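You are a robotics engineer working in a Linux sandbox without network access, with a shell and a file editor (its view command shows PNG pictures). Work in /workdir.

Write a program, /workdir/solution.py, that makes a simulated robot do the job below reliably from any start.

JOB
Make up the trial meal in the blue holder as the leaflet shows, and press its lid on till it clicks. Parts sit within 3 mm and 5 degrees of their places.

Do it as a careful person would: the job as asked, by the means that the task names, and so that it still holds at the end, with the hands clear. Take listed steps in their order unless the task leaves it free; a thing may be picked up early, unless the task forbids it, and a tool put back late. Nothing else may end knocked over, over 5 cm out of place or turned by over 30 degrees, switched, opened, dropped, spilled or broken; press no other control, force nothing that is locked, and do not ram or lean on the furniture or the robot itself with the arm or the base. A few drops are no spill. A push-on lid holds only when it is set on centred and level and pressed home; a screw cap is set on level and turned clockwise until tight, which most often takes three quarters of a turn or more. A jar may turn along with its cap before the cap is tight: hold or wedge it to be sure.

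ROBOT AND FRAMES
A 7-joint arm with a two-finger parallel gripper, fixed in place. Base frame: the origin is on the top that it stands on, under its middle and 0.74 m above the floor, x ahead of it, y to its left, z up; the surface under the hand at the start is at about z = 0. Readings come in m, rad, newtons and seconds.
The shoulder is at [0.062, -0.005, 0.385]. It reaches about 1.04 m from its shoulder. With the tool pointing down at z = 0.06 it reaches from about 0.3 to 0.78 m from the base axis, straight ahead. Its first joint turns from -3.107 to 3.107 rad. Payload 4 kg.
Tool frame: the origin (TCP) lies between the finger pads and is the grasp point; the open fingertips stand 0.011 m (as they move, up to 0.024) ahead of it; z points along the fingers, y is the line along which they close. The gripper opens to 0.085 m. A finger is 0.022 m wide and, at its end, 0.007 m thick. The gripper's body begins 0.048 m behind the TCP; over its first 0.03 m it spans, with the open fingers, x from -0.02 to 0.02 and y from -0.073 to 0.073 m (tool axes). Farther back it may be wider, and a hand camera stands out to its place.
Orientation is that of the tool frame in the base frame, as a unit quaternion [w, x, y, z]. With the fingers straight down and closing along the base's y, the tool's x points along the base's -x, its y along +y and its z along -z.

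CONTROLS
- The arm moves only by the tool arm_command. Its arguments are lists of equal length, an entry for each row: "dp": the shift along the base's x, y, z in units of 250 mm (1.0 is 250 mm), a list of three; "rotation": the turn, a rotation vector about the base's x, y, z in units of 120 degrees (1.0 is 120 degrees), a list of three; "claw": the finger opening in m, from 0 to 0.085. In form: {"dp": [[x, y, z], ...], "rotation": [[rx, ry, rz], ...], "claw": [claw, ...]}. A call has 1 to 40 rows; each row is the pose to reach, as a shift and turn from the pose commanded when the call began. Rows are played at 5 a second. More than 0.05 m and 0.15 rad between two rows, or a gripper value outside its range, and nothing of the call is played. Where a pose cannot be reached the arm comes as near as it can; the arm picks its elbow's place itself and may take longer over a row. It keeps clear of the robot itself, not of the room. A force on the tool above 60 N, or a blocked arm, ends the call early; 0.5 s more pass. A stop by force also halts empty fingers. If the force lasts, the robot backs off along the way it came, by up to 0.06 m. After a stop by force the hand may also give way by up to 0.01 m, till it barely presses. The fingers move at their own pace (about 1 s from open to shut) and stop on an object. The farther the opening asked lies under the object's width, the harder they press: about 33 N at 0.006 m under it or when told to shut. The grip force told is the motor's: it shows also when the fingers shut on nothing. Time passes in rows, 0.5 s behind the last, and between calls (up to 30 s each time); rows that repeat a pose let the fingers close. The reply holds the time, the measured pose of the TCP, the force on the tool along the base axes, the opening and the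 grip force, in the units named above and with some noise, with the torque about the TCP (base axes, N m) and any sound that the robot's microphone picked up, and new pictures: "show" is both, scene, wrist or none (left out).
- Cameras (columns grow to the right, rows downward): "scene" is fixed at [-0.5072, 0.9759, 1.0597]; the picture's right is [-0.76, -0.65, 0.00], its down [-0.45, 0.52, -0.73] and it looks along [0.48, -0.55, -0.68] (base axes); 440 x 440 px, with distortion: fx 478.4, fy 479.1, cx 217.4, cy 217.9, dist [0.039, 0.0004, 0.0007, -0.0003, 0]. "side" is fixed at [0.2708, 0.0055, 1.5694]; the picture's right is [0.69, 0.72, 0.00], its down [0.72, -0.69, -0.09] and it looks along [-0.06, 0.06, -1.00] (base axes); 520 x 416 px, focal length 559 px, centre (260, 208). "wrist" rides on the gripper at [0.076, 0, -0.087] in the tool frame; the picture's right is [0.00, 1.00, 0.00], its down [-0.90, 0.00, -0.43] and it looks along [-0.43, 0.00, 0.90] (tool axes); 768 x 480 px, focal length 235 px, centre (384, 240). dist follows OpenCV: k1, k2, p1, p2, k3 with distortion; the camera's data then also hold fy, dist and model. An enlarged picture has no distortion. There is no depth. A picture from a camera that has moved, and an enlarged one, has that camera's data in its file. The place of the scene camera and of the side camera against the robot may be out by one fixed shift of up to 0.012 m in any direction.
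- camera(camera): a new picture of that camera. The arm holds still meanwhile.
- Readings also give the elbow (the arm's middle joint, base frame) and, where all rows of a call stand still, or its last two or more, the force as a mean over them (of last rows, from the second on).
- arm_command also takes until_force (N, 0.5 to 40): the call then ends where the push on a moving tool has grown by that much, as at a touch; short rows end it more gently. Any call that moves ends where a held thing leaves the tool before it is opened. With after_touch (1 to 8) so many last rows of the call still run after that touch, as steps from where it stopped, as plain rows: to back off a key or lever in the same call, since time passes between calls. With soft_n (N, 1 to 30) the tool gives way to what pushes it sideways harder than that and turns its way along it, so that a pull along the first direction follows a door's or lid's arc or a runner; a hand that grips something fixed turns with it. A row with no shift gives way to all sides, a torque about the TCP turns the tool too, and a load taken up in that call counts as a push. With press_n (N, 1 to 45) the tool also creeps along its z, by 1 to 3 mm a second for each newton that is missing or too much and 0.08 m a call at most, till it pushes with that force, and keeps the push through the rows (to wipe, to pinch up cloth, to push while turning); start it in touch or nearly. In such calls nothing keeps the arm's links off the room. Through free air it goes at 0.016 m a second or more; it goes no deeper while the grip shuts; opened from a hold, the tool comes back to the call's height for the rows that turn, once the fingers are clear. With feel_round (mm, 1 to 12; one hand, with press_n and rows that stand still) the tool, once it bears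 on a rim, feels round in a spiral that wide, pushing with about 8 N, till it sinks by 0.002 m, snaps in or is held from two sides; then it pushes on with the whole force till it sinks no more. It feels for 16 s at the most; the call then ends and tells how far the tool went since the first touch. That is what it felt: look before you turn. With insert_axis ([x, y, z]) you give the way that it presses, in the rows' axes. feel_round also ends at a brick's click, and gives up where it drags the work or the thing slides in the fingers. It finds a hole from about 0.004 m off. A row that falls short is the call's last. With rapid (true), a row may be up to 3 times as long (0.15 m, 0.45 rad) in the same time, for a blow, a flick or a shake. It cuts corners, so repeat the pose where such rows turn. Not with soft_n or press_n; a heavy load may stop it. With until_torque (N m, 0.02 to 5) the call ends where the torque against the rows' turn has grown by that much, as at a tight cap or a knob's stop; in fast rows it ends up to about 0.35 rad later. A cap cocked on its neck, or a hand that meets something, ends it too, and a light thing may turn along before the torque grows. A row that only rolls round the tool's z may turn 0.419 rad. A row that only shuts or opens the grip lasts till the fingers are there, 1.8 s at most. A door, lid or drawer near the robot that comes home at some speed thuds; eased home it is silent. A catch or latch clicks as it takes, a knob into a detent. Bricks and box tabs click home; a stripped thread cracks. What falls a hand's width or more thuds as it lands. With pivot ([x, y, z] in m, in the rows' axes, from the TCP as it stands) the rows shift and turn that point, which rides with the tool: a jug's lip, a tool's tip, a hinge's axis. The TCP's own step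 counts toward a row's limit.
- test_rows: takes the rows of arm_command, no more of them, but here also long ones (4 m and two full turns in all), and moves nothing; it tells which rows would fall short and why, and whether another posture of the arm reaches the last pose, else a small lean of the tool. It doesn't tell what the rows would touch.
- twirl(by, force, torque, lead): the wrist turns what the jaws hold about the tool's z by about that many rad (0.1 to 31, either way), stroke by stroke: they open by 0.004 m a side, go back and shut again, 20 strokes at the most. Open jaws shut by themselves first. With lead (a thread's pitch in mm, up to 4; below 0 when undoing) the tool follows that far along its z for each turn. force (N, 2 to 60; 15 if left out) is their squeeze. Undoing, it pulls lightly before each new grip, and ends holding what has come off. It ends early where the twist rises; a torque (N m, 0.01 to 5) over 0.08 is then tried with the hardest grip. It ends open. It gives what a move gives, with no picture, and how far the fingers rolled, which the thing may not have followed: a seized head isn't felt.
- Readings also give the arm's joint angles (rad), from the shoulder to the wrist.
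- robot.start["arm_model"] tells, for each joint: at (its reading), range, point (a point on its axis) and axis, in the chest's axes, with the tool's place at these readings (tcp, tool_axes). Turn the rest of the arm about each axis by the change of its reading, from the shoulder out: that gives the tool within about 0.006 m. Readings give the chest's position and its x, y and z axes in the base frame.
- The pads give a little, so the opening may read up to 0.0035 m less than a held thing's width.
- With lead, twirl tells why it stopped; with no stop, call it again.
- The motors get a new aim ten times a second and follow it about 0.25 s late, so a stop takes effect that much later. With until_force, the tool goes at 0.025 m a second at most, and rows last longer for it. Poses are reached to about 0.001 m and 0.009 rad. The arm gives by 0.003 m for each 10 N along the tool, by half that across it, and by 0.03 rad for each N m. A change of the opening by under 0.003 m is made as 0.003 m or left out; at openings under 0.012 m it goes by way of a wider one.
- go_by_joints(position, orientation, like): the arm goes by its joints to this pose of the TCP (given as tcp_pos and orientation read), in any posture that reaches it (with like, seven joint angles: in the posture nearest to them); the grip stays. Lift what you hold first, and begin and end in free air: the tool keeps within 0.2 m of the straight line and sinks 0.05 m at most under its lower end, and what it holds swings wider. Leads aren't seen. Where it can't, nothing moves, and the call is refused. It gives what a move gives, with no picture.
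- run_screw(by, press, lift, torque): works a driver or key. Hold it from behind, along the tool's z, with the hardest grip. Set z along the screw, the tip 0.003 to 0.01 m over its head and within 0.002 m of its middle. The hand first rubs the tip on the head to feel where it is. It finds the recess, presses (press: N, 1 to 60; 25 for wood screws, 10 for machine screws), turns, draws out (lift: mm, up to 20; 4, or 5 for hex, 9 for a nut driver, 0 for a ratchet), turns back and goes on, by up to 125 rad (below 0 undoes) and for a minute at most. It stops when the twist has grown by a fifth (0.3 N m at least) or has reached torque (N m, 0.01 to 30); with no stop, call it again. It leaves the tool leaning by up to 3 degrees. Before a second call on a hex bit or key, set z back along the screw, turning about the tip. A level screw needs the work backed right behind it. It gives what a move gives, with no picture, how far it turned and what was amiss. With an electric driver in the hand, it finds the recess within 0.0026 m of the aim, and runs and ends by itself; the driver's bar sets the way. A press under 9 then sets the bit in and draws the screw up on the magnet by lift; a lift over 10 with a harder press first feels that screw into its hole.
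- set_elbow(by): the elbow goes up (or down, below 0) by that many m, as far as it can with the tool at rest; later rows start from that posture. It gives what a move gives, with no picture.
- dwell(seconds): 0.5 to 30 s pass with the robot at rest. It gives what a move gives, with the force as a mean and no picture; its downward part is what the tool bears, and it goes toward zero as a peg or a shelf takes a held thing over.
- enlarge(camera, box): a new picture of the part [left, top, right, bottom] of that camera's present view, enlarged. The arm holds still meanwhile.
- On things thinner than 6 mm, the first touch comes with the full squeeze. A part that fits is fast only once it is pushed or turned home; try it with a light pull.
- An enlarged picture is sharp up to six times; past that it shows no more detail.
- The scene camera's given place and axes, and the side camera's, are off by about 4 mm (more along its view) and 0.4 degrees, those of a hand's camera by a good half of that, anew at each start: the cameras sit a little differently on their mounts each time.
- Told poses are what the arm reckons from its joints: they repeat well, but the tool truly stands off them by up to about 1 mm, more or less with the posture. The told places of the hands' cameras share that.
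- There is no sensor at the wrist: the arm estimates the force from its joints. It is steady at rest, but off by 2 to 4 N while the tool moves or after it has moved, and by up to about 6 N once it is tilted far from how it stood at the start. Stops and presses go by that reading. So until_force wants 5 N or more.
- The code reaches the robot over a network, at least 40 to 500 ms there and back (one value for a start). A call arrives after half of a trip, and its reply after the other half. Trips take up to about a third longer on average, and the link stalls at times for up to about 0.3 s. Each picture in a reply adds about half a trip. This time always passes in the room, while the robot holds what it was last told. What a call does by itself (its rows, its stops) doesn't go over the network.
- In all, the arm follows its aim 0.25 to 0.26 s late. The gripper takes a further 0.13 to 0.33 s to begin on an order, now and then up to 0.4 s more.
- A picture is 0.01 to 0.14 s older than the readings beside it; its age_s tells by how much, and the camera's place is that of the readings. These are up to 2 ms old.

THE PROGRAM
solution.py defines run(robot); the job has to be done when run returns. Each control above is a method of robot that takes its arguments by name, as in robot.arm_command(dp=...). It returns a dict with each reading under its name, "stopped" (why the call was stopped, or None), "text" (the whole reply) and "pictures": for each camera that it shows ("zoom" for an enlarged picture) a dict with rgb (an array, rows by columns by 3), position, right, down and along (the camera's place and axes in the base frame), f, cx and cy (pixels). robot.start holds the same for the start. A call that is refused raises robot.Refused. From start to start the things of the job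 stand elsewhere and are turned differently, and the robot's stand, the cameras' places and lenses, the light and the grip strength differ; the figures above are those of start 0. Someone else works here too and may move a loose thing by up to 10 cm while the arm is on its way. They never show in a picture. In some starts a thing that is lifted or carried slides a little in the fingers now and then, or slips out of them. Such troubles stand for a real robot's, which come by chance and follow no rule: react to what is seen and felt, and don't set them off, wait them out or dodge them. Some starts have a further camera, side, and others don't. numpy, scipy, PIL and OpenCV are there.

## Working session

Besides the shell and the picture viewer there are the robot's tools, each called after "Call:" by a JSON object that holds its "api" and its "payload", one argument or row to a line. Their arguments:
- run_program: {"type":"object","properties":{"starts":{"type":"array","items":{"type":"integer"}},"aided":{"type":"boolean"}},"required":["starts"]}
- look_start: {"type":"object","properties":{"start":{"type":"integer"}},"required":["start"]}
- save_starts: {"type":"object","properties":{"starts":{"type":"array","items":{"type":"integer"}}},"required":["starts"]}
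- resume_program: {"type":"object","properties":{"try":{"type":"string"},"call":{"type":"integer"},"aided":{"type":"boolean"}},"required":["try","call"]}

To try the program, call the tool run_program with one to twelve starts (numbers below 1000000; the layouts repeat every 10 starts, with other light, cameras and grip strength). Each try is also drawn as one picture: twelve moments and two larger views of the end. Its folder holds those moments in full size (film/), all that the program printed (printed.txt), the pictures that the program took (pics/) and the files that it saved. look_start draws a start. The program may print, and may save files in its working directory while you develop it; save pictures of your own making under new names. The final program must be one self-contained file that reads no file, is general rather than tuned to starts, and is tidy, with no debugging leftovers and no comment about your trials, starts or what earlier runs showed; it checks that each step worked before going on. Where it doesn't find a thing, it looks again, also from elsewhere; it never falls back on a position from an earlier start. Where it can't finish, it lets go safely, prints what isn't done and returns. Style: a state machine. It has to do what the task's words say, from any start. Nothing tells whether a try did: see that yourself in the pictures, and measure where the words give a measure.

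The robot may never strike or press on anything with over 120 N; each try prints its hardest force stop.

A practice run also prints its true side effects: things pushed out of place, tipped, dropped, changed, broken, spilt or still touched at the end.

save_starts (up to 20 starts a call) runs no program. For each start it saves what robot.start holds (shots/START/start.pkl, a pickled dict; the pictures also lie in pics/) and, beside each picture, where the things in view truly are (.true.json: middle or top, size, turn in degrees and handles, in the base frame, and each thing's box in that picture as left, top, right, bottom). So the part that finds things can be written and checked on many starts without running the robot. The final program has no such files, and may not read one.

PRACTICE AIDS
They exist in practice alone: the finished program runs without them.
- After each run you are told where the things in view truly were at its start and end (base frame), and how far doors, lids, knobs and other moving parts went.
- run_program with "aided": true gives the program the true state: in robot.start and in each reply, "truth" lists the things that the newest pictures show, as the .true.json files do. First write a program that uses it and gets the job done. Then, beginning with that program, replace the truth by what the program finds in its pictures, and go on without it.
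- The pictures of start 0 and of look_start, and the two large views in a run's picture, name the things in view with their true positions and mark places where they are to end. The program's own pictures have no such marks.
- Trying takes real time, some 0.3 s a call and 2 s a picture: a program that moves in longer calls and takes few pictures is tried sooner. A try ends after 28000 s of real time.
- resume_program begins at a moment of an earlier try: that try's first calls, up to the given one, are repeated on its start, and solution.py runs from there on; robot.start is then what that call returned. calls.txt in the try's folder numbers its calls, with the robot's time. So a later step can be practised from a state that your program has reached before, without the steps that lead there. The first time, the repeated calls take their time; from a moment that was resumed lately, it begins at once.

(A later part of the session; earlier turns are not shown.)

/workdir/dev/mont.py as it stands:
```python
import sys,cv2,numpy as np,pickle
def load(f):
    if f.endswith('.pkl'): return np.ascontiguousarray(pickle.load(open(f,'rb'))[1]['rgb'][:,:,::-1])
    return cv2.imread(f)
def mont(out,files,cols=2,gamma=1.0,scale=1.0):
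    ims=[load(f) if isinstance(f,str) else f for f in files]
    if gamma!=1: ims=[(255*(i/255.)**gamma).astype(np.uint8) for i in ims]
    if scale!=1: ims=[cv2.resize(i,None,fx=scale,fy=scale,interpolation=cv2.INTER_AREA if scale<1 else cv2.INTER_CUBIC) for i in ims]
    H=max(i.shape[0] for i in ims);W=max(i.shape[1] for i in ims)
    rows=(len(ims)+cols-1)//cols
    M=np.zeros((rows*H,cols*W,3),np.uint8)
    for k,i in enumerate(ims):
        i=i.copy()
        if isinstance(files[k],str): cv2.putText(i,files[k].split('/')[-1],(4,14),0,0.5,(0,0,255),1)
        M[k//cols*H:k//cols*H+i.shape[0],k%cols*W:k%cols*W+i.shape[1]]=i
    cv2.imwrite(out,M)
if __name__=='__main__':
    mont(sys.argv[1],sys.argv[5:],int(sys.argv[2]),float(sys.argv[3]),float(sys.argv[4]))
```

```bash
cd /workdir; ls runs/015_start32 | head -30; ls runs/015_start32 | wc -l; for s in 015_start32 015_start34; do echo == $s; grep -v '^ *[0-9.]* *#' runs/$s/log.txt | grep -v cpu | cut -c1-260 | head -90; done
```

```text
calls.txt
end.pkl
film
film.png
log.txt
p0004_survey.pkl
p0004_survey.png
p0006_survey.pkl
p0006_survey.png
p0008_survey.pkl
p0008_survey.png
p0010_survey.pkl
p0010_survey.png
p0012_survey.pkl
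p0012_survey.png
p0014_survey.pkl
p0014_survey.png
p0016_survey.pkl
p0016_survey.png
p0018_survey.pkl
p0018_survey.png
p0020_survey.pkl
p0020_survey.png
p0022_survey.pkl
p0022_survey.png
p0024_survey.pkl
p0024_survey.png
p0026_survey.pkl
p0026_survey.png
p0029_survey.pkl
238
== 015_start32
   0.0 STATE survey 
  59.6  holder [0.2402 0.1995 0.     4.715 ] err [ 0.0016  0.001  -0.001   0.0035  0.0045  0.0011] leaflet [0.4759 0.1982 0.     4.5902] tray [0.2858 0.4434 0.     0.0026] lid [ 0.2931 -0.0383  0.      6.216 ] mats [(array([0.2956, 0.6094, 0.    ]), array([0.0
  59.6     gravy pellet [ 0.2436 -0.1455  0.    ] 0.154 err [ 1.6 -0.5] z 0.01 tilt 0 yaw 177.0
  59.6     rice portion [ 0.1836 -0.1631  0.    ] 0.148 err [ 1.6 -1.1] z 0.01 tilt 0 yaw -23.0
  59.6     gravy pellet [ 0.3911 -0.1501  0.    ] 0.146 err [ 0.1 -0.1] z 0.01 tilt 0 yaw 131.0
  59.6     meatball [0.2912 0.7522 0.    ] 0.125 err [-0.8 -8.8] z 0.0 tilt 0 yaw 179.0
  59.6     gravy pellet [ 0.4911 -0.1698  0.    ] 0.124 err [1.1 1.2] z 0.0 tilt 0 yaw 18.0
  59.6     meatball [0.0173 0.3614 0.    ] 0.112 err [ 1.3 -3.6] z 0.0 tilt 0 yaw 79.0
  59.6     meatball [0.0689 0.6791 0.    ] 0.111 err [-0.1 -5.9] z 0.0 tilt 0 yaw -170.0
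  59.6     pea portion [ 0.0712 -0.1859  0.    ] 0.11 err [ 5.2 -4.9] z 0.0 tilt 0 yaw 144.0
  59.6     pea portion [ 0.2091 -0.3481  0.    ] 0.108 err [ 3.1 -1.1] z 0.0 tilt 0 yaw 173.0
  59.6     meatball [0.0998 0.3592 0.    ] 0.107 err [ 1.8 -2.8] z 0.0 tilt 0 yaw -135.0
  59.6     pea portion [ 0.254  -0.2904  0.    ] 0.107 err [ 4.  -1.4] z 0.0 tilt 0 yaw 35.0
  59.6     rice portion [ 0.3889 -0.2526  0.    ] 0.098 err [-1.1 -0.6] z 0.01 tilt 0 yaw -135.0
  59.6     meatball [0.2315 0.647  0.    ] 0.087 err [-0.5 -2. ] z 0.01 tilt 0 yaw 173.0
  59.6     meatball [0.3842 0.5624 0.    ] 0.085 err [-0.8 -1.6] z 0.01 tilt 0 yaw -144.0
  59.6     rice portion [-0.0789 -0.1413  0.    ] 0.039 err [-260.9   20.7] z 0.01 tilt 0 yaw -23.0
  59.6     rice portion [0.2368 0.527  0.    ] 0.038 err [ 54.8 689. ] z 0.01 tilt 0 yaw -23.0
  59.6     rice portion [0.2793 0.5246 0.    ] 0.035 err [ 97.3 686.6] z 0.01 tilt 0 yaw -23.0
  59.6 STATE fetch_tray 
  79.5 STATE seat_tray 
  90.5 STATE inspect 
  92.5  tray [0.2394 0.199  0.008  4.7236] err [-0.6 -1. ] z 0.008 tilt 0 yaw -90.0
  92.5  inside [('rice', [-85.8, -5.6], 0.51)]
  92.5 STATE fetch_food ('meatball', array([0.0998, 0.3592, 0.    ]))
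 106.9  piece [0.0987 0.3608 0.    ] [0. 0.] err [-0.3 -1.2] z 0.0 tilt 0 yaw -134.0
 106.9 STATE place_food ('meatball', array([0.0987, 0.3608, 0.    ]))
 116.0 STATE inspect ('meatball', array([0.0987, 0.3608, 0.    ]))
 118.6  tray [0.2402 0.1988 0.008  4.7236] err [ 0.2 -1.2] z 0.008 tilt 0 yaw -90.0
 118.6  inside [('meat', [-1.0, 1.2], 0.86), ('rice', [-19.4, -1.9], 0.43)]
 118.6 STATE fetch_food ('meatball', array([0.0173, 0.3614, 0.    ]))
 135.3  piece [0.0161 0.3638 0.    ] [0. 0.] err [ 0.1 -1.2] z 0.0 tilt 0 yaw 79.0
 135.3 STATE place_food ('meatball', array([0.0161, 0.3638, 0.    ]))
 149.7 STATE inspect ('meatball', array([0.0161, 0.3638, 0.    ]))
 152.3  tray [0.2404 0.1987 0.008  4.7233] err [ 0.4 -1.3] z 0.008 tilt 0 yaw -90.0
 152.3  inside [('meat', [-1.3, 0.9], 0.86), ('meat', [-1.2, 1.2], 0.74), ('rice', [-17.8, 3.5], 0.33)]
 152.3 STATE fetch_food ('meatball', array([0.3842, 0.5624, 0.    ]))
 168.5  piece [0.3853 0.5629 0.01  ] [0. 0.] err [-0.7 -0.1] z 0.01 tilt 0 yaw -144.0
 168.5 STATE place_food ('meatball', array([0.3853, 0.5629, 0.01  ]))
 178.4 STATE inspect ('meatball', array([0.3853, 0.5629, 0.01  ]))
 181.1  tray [0.2402 0.1988 0.008  4.7228] err [ 0.2 -1.2] z 0.008 tilt 0 yaw -90.0
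 181.1  inside [('meat', [0.6, 1.8], 0.6), ('meat', [-1.1, 1.3], 0.82), ('meat', [-1.3, 0.9], 0.76), ('rice', [-13.6, -3.3], 0.28)]
 181.1 STATE fetch_food ('meatball', array([0.2315, 0.647 , 0.    ]))
 192.4  piece [0.232  0.6486 0.01  ] [0. 0.] err [-0.  -0.4] z 0.01 tilt 1 yaw 173.0
 192.4 STATE place_food ('meatball', array([0.232 , 0.6486, 0.01  ]))
 202.6 STATE inspect ('meatball', array([0.232 , 0.6486, 0.01  ]))
 206.4  tray [0.2394 0.1991 0.008  4.723 ] err [-0.6 -0.9] z 0.008 tilt 0 yaw -90.0
 206.4  inside [('meat', [-0.0, 1.9], 0.72), ('meat', [-2.8, -0.5], 0.65), ('meat', [-2.1, 1.4], 0.84), ('meat', [-1.6, 1.2], 0.9)]
 206.4 STATE fetch_food ('meatball', array([0.0689, 0.6791, 0.    ]))
 219.0  piece [0.0696 0.6848 0.    ] [0. 0.] err [-0.4 -1.2] z 0.0 tilt 0 yaw -170.0
 219.0 STATE place_food ('meatball', array([0.0696, 0.6848, 0.    ]))
 230.0 STATE inspect ('meatball', array([0.0696, 0.6848, 0.    ]))
 233.0  tray [0.2405 0.1989 0.008  4.7226] err [ 0.5 -1.1] z 0.008 tilt 0 yaw -90.0
 233.0  inside [('meat', [0.2, 1.5], 0.61), ('meat', [-1.9, 0.9], 0.65), ('meat', [-1.4, 1.3], 0.74), ('meat', [-2.3, -1.1], 0.64), ('meat', [-1.4, 1.2], 0.79), ('rice', [-19.5, -0.9], 0.33)]
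 233.0 STATE fetch_food ('meatball', array([0.2912, 0.7522, 0.    ]))
 247.3  piece [0.2932 0.7603 0.008 ] [0. 0.] err [0.2 0.3] z 0.0 tilt 0 yaw 180.0
 247.3 STATE place_food ('meatball', array([0.2932, 0.7603, 0.008 ]))
 259.0 STATE inspect ('meatball', array([0.2932, 0.7603, 0.008 ]))
 261.9  tray [0.2405 0.1989 0.008  4.723 ] err [ 0.5 -1.1] z 0.008 tilt 0 yaw -90.0
 261.9  inside [('meat', [-2.5, -2.6], 0.59), ('meat', [0.6, 1.8], 0.62), ('meat', [-1.1, 1.3], 0.72), ('meat', [-2.4, -0.7], 0.62), ('meat', [-1.4, 1.0], 0.72), ('meat', [-1.7, 1.2], 0.73), ('rice', [1.5, -2.1], 0.33)]
 261.9 STATE fetch_food ('gravy pellet', array([ 0.2436, -0.1455,  0.    ]))
 273.8  piece [ 0.241  -0.1447  0.01  ] [0. 0.] err [-1.   0.3] z 0.01 tilt 0 yaw 177.0
 273.8 STATE place_food ('gravy pellet', array([ 0.241 , -0.1447,  0.01  ]))
 289.7 STATE inspect ('gravy pellet', array([ 0.241 , -0.1447,  0.01  ]))
 293.2  tray [0.2404 0.1988 0.008  4.7229] err [ 0.4 -1.2] z 0.008 tilt 0 yaw -90.0
 293.2  inside [('meat', [-1.9, -1.9], 0.57), ('meat', [-0.4, 1.8], 0.7), ('meat', [-1.0, 1.3], 0.78), ('grav', [1.6, 0.0], 0.98), ('meat', [-2.6, -0.5], 0.67), ('meat', [-1.3, 1.0], 0.77), ('meat', [-2.1, 1.3], 0.72), ('rice', [-17.9, 2.2], 0.32)]
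 293.2 STATE fetch_food ('gravy pellet', array([ 0.3911, -0.1501,  0.    ]))
 305.1  piece [ 0.3903 -0.1503  0.01  ] [0. 0.] err [-0.7 -0.3] z 0.01 tilt 0 yaw 131.0
 305.1 STATE place_food ('gravy pellet', array([ 0.3903, -0.1503,  0.01  ]))
 318.3 STATE inspect ('gravy pellet', array([ 0.3903, -0.1503,  0.01  ]))
 320.8  tray [0.2406 0.1988 0.008  4.7228] err [ 0.6 -1.2] z 0.008 tilt 0 yaw -90.0
 320.8  inside [('meat', [0.8, 1.8], 0.62), ('meat', [-2.2, -2.7], 0.64), ('meat', [-1.3, 1.1], 0.88), ('grav', [-0.4, -0.1], 0.88), ('meat', [-2.2, -1.2], 0.66), ('meat', [-1.4, 0.6], 0.75), ('grav', [2.0, -0.1], 0.91), ('rice', [-2.7, -0.4], 0.3), ('meat', [
 320.8 STATE fetch_food ('gravy pellet', array([ 0.4911, -0.1698,  0.    ]))
 335.1  piece [ 0.4893 -0.1708  0.    ] [0. 0.] err [0.3 0.2] z 0.0 tilt 0 yaw 18.0
 335.1 STATE place_food ('gravy pellet', array([ 0.4893, -0.1708,  0.    ]))
 351.7 STATE inspect ('gravy pellet', array([ 0.4893, -0.1708,  0.    ]))
 355.2  tray [0.2402 0.1987 0.008  4.7226] err [ 0.2 -1.3] z 0.008 tilt 0 yaw -90.0
 355.2  inside [('meat', [0.4, 1.7], 0.61), ('meat', [-1.2, 1.2], 0.85), ('grav', [-1.3, -1.4], 0.83), ('meat', [-2.4, -2.4], 0.67), ('meat', [-2.2, -0.9], 0.59), ('meat', [-1.2, 1.0], 0.83), ('grav', [-0.2, -0.2], 0.8), ('grav', [1.5, -0.3], 0.88), ('rice', [
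 355.2 STATE fetch_food ('rice portion', array([ 0.1836, -0.1631,  0.    ]))
 363.1 TROUBLE fetch_food a rice portion does not show clearly
 363.1  piece [ 0.1837 -0.1601  0.005 ] [0. 0.] err [1.7 1.9] z 0.01 tilt 0 yaw -23.0
 363.1 STATE recover ('rice portion', array([ 0.1837, -0.1601,  0.005 ]))
 366.6 STATE survey ('rice portion', array([ 0.1837, -0.1601,  0.005 ]))
 401.7  holder [0.2402 0.1995 0.     4.715 ] err [ 0.0016  0.001  -0.001   0.0035  0.0045  0.0011] leaflet [0.4759 0.1982 0.     4.5902] tray [0.2402 0.1987 0.008  4.7226] lid [ 0.2931 -0.0383  0.      6.216 ] mats [(array([0.2956, 0.6093, 0.    ]), array([0.0
 401.7     rice portion [ 0.1811 -0.1606  0.    ] 0.149 err [-0.9  1.4] z 0.01 tilt 0 yaw -23.0
 401.7     pea portion [ 0.0712 -0.1859  0.    ] 0.11 err [ 5.2 -4.9] z 0.0 tilt 0 yaw 144.0
 401.7     pea portion [ 0.2066 -0.3481  0.    ] 0.108 err [ 0.6 -1.1] z 0.0 tilt 0 yaw 173.0
 401.7     pea portion [ 0.254  -0.2904  0.    ] 0.107 err [ 4.  -1.4] z 0.0 tilt 0 yaw 35.0
 401.7     rice portion [ 0.3889 -0.2526  0.    ] 0.1 err [-1.1 -0.6] z 0.01 tilt 0 yaw -135.0
 401.7     meatball [0.28   0.2796 0.    ] 0.092 err [ 2.  -3.4] z 0.012 tilt 0 yaw -172.0
== 015_start34
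   0.0 STATE survey 
  61.1  holder [0.2391 0.149  0.     4.715 ] err [-0.001   0.0011  0.0017  0.0024  0.0045  0.0017] leaflet [0.4724 0.1609 0.     4.8004] tray [0.3279 0.3518 0.     0.0481] lid [ 0.2902 -0.0762  0.      6.1811] mats [(array([0.2768, 0.5403, 0.    ]), array([0.1
  61.1     rice portion [ 0.19   -0.2112  0.    ] 0.164 err [-5.   0.8] z 0.01 tilt 0 yaw -124.0
  61.1     gravy pellet [ 0.2103 -0.2886  0.    ] 0.144 err [ 0.3 -0.6] z 0.01 tilt 0 yaw 18.0
  61.1     gravy pellet [ 0.2577 -0.271   0.    ] 0.143 err [0.7 0. ] z 0.01 tilt 0 yaw 89.0
  61.1     meatball [0.4504 0.587  0.    ] 0.127 err [-4.6 -8. ] z 0.0 tilt 0 yaw 158.0
  61.1     meatball [0.3402 0.6917 0.    ] 0.126 err [ -1.8 -11.3] z 0.0 tilt 0 yaw 86.0
  61.1     rice portion [ 0.5126 -0.2278  0.    ] 0.118 err [-3.4 -1.8] z 0.0 tilt 0 yaw -51.0
  61.1     meatball [-0.0017  0.4583  0.    ] 0.113 err [ 0.3 -6.7] z 0.0 tilt 0 yaw 32.0
  61.1     gravy pellet [ 0.2355 -0.3785  0.    ] 0.113 err [-0.5  0.5] z 0.0 tilt 0 yaw -77.0
  61.1     meatball [0.0557 0.501  0.    ] 0.112 err [ 0.7 -8. ] z 0.0 tilt 0 yaw 114.0
  61.1     meatball [0.131  0.3562 0.    ] 0.109 err [ 1.  -5.8] z 0.0 tilt 0 yaw 72.0
  61.1     pea portion [ 0.3402 -0.2658  0.    ] 0.107 err [-1.8 -1.8] z 0.01 tilt 0 yaw -51.0
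  61.1     meatball [0.0814 0.2335 0.    ] 0.107 err [ 2.4 -4.5] z 0.0 tilt 0 yaw -180.0
  61.1     pea portion [ 0.3255 -0.3708  0.    ] 0.097 err [-0.5  0.2] z 0.0 tilt 0 yaw 70.0
  61.1     pea portion [0.3869 0.0494 0.    ] 0.095 err [-0.1 -1.6] z 0.0 tilt 0 yaw 107.0
  61.1     rice portion [0.1518 0.0762 0.    ] 0.056 err [-43.2 288.2] z 0.01 tilt 0 yaw -124.0
  61.1     rice portion [0.1492 0.0962 0.    ] 0.054 err [-45.8 308.2] z 0.01 tilt 0 yaw -124.0
  61.1     rice portion [-0.0826 -0.1394  0.    ] 0.037 err [-277.6   72.6] z 0.01 tilt 0 yaw -124.0
  61.1 STATE fetch_tray 
  81.9 STATE seat_tray 
  93.4 STATE inspect 
  95.6  tray [0.2382 0.1478 0.008  4.7156] err [-0.8 -1.2] z 0.008 tilt 0 yaw -90.0
  95.6  inside [('rice', [3.9, 3.0], 0.36), ('rice', [-86.1, -4.4], 0.61)]
  95.6 STATE fetch_food ('meatball', array([0.131 , 0.3562, 0.    ]))
 110.6  piece [0.1292 0.3605 0.    ] [0. 0.] err [ 0.2 -0.5] z 0.0 tilt 1 yaw 73.0
 110.6 STATE place_food ('meatball', array([0.1292, 0.3605, 0.    ]))
 119.7 STATE inspect ('meatball', array([0.1292, 0.3605, 0.    ]))
 122.4  tray [0.238  0.1481 0.008  4.7146] err [-1.  -0.9] z 0.008 tilt 0 yaw -90.0
 122.4  inside [('meat', [2.9, 0.7], 0.77), ('rice', [-6.4, -6.3], 0.32)]
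 122.4 STATE fetch_food ('meatball', array([0.0814, 0.2335, 0.    ]))
 139.2  piece [0.079  0.2357 0.    ] [0. 0.] err [-0.  -2.3] z 0.0 tilt 0 yaw -180.0
 139.2 STATE place_food ('meatball', array([0.079 , 0.2357, 0.    ]))
 150.8 STATE inspect ('meatball', array([0.079 , 0.2357, 0.    ]))
 153.4  tray [0.238  0.1482 0.008  4.7142] err [-1.  -0.8] z 0.008 tilt 0 yaw -90.0
 153.4  inside [('meat', [0.4, 0.9], 0.79), ('meat', [2.0, 0.8], 0.76)]
 153.4 STATE fetch_food ('meatball', array([0.0557, 0.501 , 0.    ]))
 170.4  piece [0.055  0.5075 0.    ] [0. 0.] err [ 0.  -1.5] z 0.0 tilt 0 yaw 114.0
 170.4 STATE place_food ('meatball', array([0.055 , 0.5075, 0.    ]))
 186.2 STATE inspect ('meatball', array([0.055 , 0.5075, 0.    ]))
 188.7  tray [0.2384 0.1477 0.008  4.7149] err [-0.6 -1.3] z 0.008 tilt 0 yaw -90.0
 188.7  inside [('meat', [-0.9, 1.8], 0.65), ('meat', [1.4, 1.4], 0.84), ('meat', [-0.9, 0.8], 0.82), ('rice', [-0.6, 5.5], 0.33)]
 188.7 STATE fetch_food ('meatball', array([-0.0017,  0.4583,  0.    ]))
 201.0  piece [-0.0025  0.4643  0.    ] [0. 0.] err [ 0.5 -0.7] z 0.0 tilt 1 yaw 32.0
 201.0 STATE place_food ('meatball', array([-0.0025,  0.4643,  0.    ]))
 216.6 STATE inspect ('meatball', array([-0.0025,  0.4643,  0.    ]))
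 220.5  tray [0.2384 0.1479 0.008  4.7134] err [-0.6 -1.1] z 0.008 tilt 0 yaw -90.0
 220.5  inside [('meat', [-0.4, 2.2], 0.78), ('meat', [-1.9, 3.3], 0.75), ('meat', [1.6, 1.5], 0.89), ('meat', [-0.4, 1.5], 0.8)]
 228.8 STATE fetch_food ('meatball', array([0.4504, 0.587 , 0.    ]))
 244.9  piece [0.454  0.5939 0.    ] [0. 0.] err [-0.  -1.1] z 0.0 tilt 0 yaw 158.0
 244.9 STATE place_food ('meatball', array([0.454 , 0.5939, 0.    ]))
 261.1 STATE inspect ('meatball', array([0.454 , 0.5939, 0.    ]))
 264.1  tray [0.2378 0.1472 0.008  4.7141] err [-1.2 -1.8] z 0.008 tilt 0 yaw -90.0
 264.1  inside [('meat', [0.5, 2.7], 0.6), ('meat', [2.7, -1.7], 0.71), ('meat', [-2.3, 3.1], 0.77), ('meat', [0.9, 1.4], 0.74), ('meat', [-0.5, 1.4], 0.74)]
 264.1 STATE fetch_food ('meatball', array([0.3402, 0.6917, 0.    ]))
 277.3  piece [0.3418 0.7018 0.    ] [0. 0.] err [-0.2 -1.2] z 0.0 tilt 1 yaw 86.0
 277.3 STATE place_food ('meatball', array([0.3418, 0.7018, 0.    ]))
 294.3 STATE inspect ('meatball', array([0.3418, 0.7018, 0.    ]))
 296.7  tray [0.2381 0.1481 0.008  4.7144] err [-0.9 -0.9] z 0.008 tilt 0 yaw -90.0
 296.7  inside [('meat', [-1.1, 3.3], 0.68), ('meat', [3.0, -1.5], 0.55), ('meat', [2.0, 1.0], 0.73), ('meat', [-0.1, 2.1], 0.59), ('meat', [2.5, 4.7], 0.63), ('meat', [0.4, 1.3], 0.74), ('rice', [-6.0, -6.3], 0.28)]
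 296.7 STATE fetch_food ('gravy pellet', array([ 0.2577, -0.271 ,  0.    ]))
 314.9  piece [ 0.2571 -0.2697  0.01  ] [0. 0.] err [0.1 1.3] z 0.01 tilt 0 yaw 89.0
 314.9 STATE place_food ('gravy pellet', array([ 0.2571, -0.2697,  0.01  ]))
 332.0 STATE inspect ('gravy pellet', array([ 0.2571, -0.2697,  0.01  ]))
 334.6  tray [0.2379 0.1478 0.008  4.7146] err [-1.1 -1.2] z 0.008 tilt 0 yaw -90.0
 334.6  inside [('grav', [-0.7, -1.3], 0.89), ('meat', [-1.2, 2.9], 0.59), ('meat', [3.0, -1.6], 0.56), ('meat', [1.9, 1.0], 0.79), ('meat', [2.3, 4.6], 0.7), ('meat', [0.6, 1.7], 0.54), ('meat', [0.2, 1.2], 0.71), ('rice', [-18.3, -1.0], 0.31)]
 334.6 STATE fetch_food ('gravy pellet', array([ 0.2077, -0.285 ,  0.    ]))
 349.2  piece [ 0.2097 -0.287   0.01  ] [0. 0.] err [-0.3  1. ] z 0.01 tilt 0 yaw 18.0
 349.2 STATE place_food ('gravy pellet', array([ 0.2097, -0.287 ,  0.01  ]))
 361.5 STATE inspect ('gravy pellet', array([ 0.2097, -0.287 ,  0.01  ]))
 365.5  tray [0.2382 0.1479 0.008  4.7146] err [-0.8 -1.1] z 0.008 tilt 0 yaw -90.0
 365.5  inside [('grav', [-0.2, -0.1], 0.86), ('meat', [-1.5, 3.5], 0.76), ('meat', [-0.6, 1.8], 0.69), ('meat', [1.5, 4.8], 0.72), ('meat', [1.4, 1.3], 0.81), ('grav', [-1.0, -0.9], 0.96), ('meat', [-0.8, 0.9], 0.78), ('meat', [2.3, -1.7], 0.67), ('rice', [6.
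 365.5 STATE fetch_food ('gravy pellet', array([ 0.2355, -0.3785,  0.    ]))
 379.3  piece [ 0.2362 -0.3785  0.    ] [0. 0.] err [0.2 0.5] z 0.0 tilt 0 yaw -77.0
 379.3 STATE place_food ('gravy pellet', array([ 0.2362, -0.3785,  0.    ]))
 397.7 STATE inspect ('gravy pellet', array([ 0.2362, -0.3785,  0.    ]))
 399.9  tray [0.2384 0.1479 0.008  4.7145] err [-0.6 -1.1] z 0.008 tilt 0 yaw -90.0
 399.9  inside [('grav', [-0.0, -0.6], 0.76), ('meat', [-1.6, 3.6], 0.77), ('meat', [-0.3, 2.0], 0.75), ('meat', [1.5, 1.4], 0.81), ('meat', [1.5, 4.7], 0.66), ('grav', [-1.0, -0.8], 0.97), ('meat', [-0.7, 1.0], 0.79), ('grav', [0.0, -0.3], 0.8), ('meat', [2.6
 399.9 STATE fetch_food ('rice portion', array([ 0.19  , -0.2112,  0.    ]))
 419.7  piece [ 0.1949 -0.2132  0.01  ] [0. 0.] err [ 0.9 -0.2] z 0.01 tilt 0 yaw -123.0
 419.7 STATE place_food ('rice portion', array([ 0.1949, -0.2132,  0.01  ]))
 430.6 STATE inspect ('rice portion', array([ 0.1949, -0.2132,  0.01  ]))
 433.2  tray [0.2382 0.1481 0.008  4.7147] err [-0.8 -0.9] z 0.008 tilt 0 yaw -90.0
 433.2  inside [('rice', [9.2, 11.0], 0.33), ('grav', [-0.9, -1.5], 0.79), ('grav', [0.4, -1.0], 0.77), ('meat', [-0.8, 2.7], 0.68), ('meat', [-0.5, 2.0], 0.68), ('meat', [1.7, 0.9], 0.75), ('meat', [2.3, 4.8], 0.72), ('grav', [0.2, -0.5], 0.82), ('meat', [0.3
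 433.2 STATE fetch_food ('rice portion', array([ 0.5126, -0.2278,  0.    ]))
 446.9  piece [ 0.5173 -0.2263  0.008 ] [0. 0.] err [ 1.3 -0.3] z 0.0 tilt 0 yaw -50.0
 446.9 STATE place_food ('rice portion', array([ 0.5173, -0.2263,  0.008 ]))
 463.5 STATE inspect ('rice portion', array([ 0.5173, -0.2263,  0.008 ]))
 466.3  tray [0.2383 0.1478 0.008  4.7144] err [-0.7 -1.2] z 0.008 tilt 0 yaw -90.0
 466.3  inside [('rice', [9.4, 10.8], 0.31), ('grav', [0.7, -1.0], 0.72), ('grav', [-0.8, -1.3], 0.81), ('meat', [-1.0, 3.3], 0.72), ('meat', [1.9, 1.0], 0.72), ('meat', [0.5, 1.6], 0.6), ('meat', [2.4, 4.6], 0.7), ('grav', [0.1, -0.6], 0.81), ('meat', [0.1, 1
```

View /workdir/start0/pics/000_scene.png

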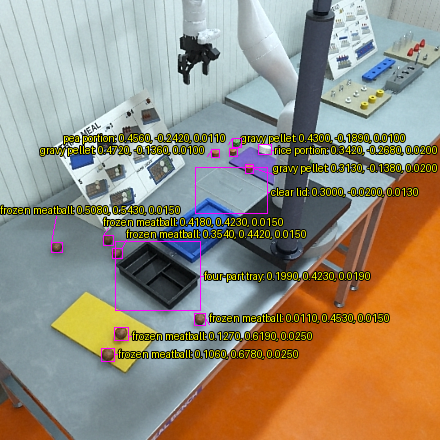

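```bash
cd /workdir; mkdir -p v; fs=""; for d in 014_start30 014_start31 015_start32 015_start33 015_start34 015_start35 015_start36 015_start38 015_start39; do f=$(ls runs/$d/*_inspect.png | tail -1); fs="$fs $f"; python3 -c "
import cv2;print('$f',cv2.imread('$f').shape)"; done; python3 dev/mont.py v/a.png 3 0.8 0.8 $fs
```

```text
runs/014_start30/p0308_inspect.png (480, 768, 3)
runs/014_start31/p0369_inspect.png (480, 768, 3)
runs/015_start32/p0361_inspect.png (480, 768, 3)
runs/015_start33/p0414_inspect.png (480, 768, 3)
runs/015_start34/p0287_inspect.png (480, 768, 3)
runs/015_start35/p0151_inspect.png (480, 768, 3)
runs/015_start36/p0248_inspect.png (480, 768, 3)
runs/015_start38/p0186_inspect.png (480, 768, 3)
runs/015_start39/p0363_inspect.png (480, 768, 3)
```

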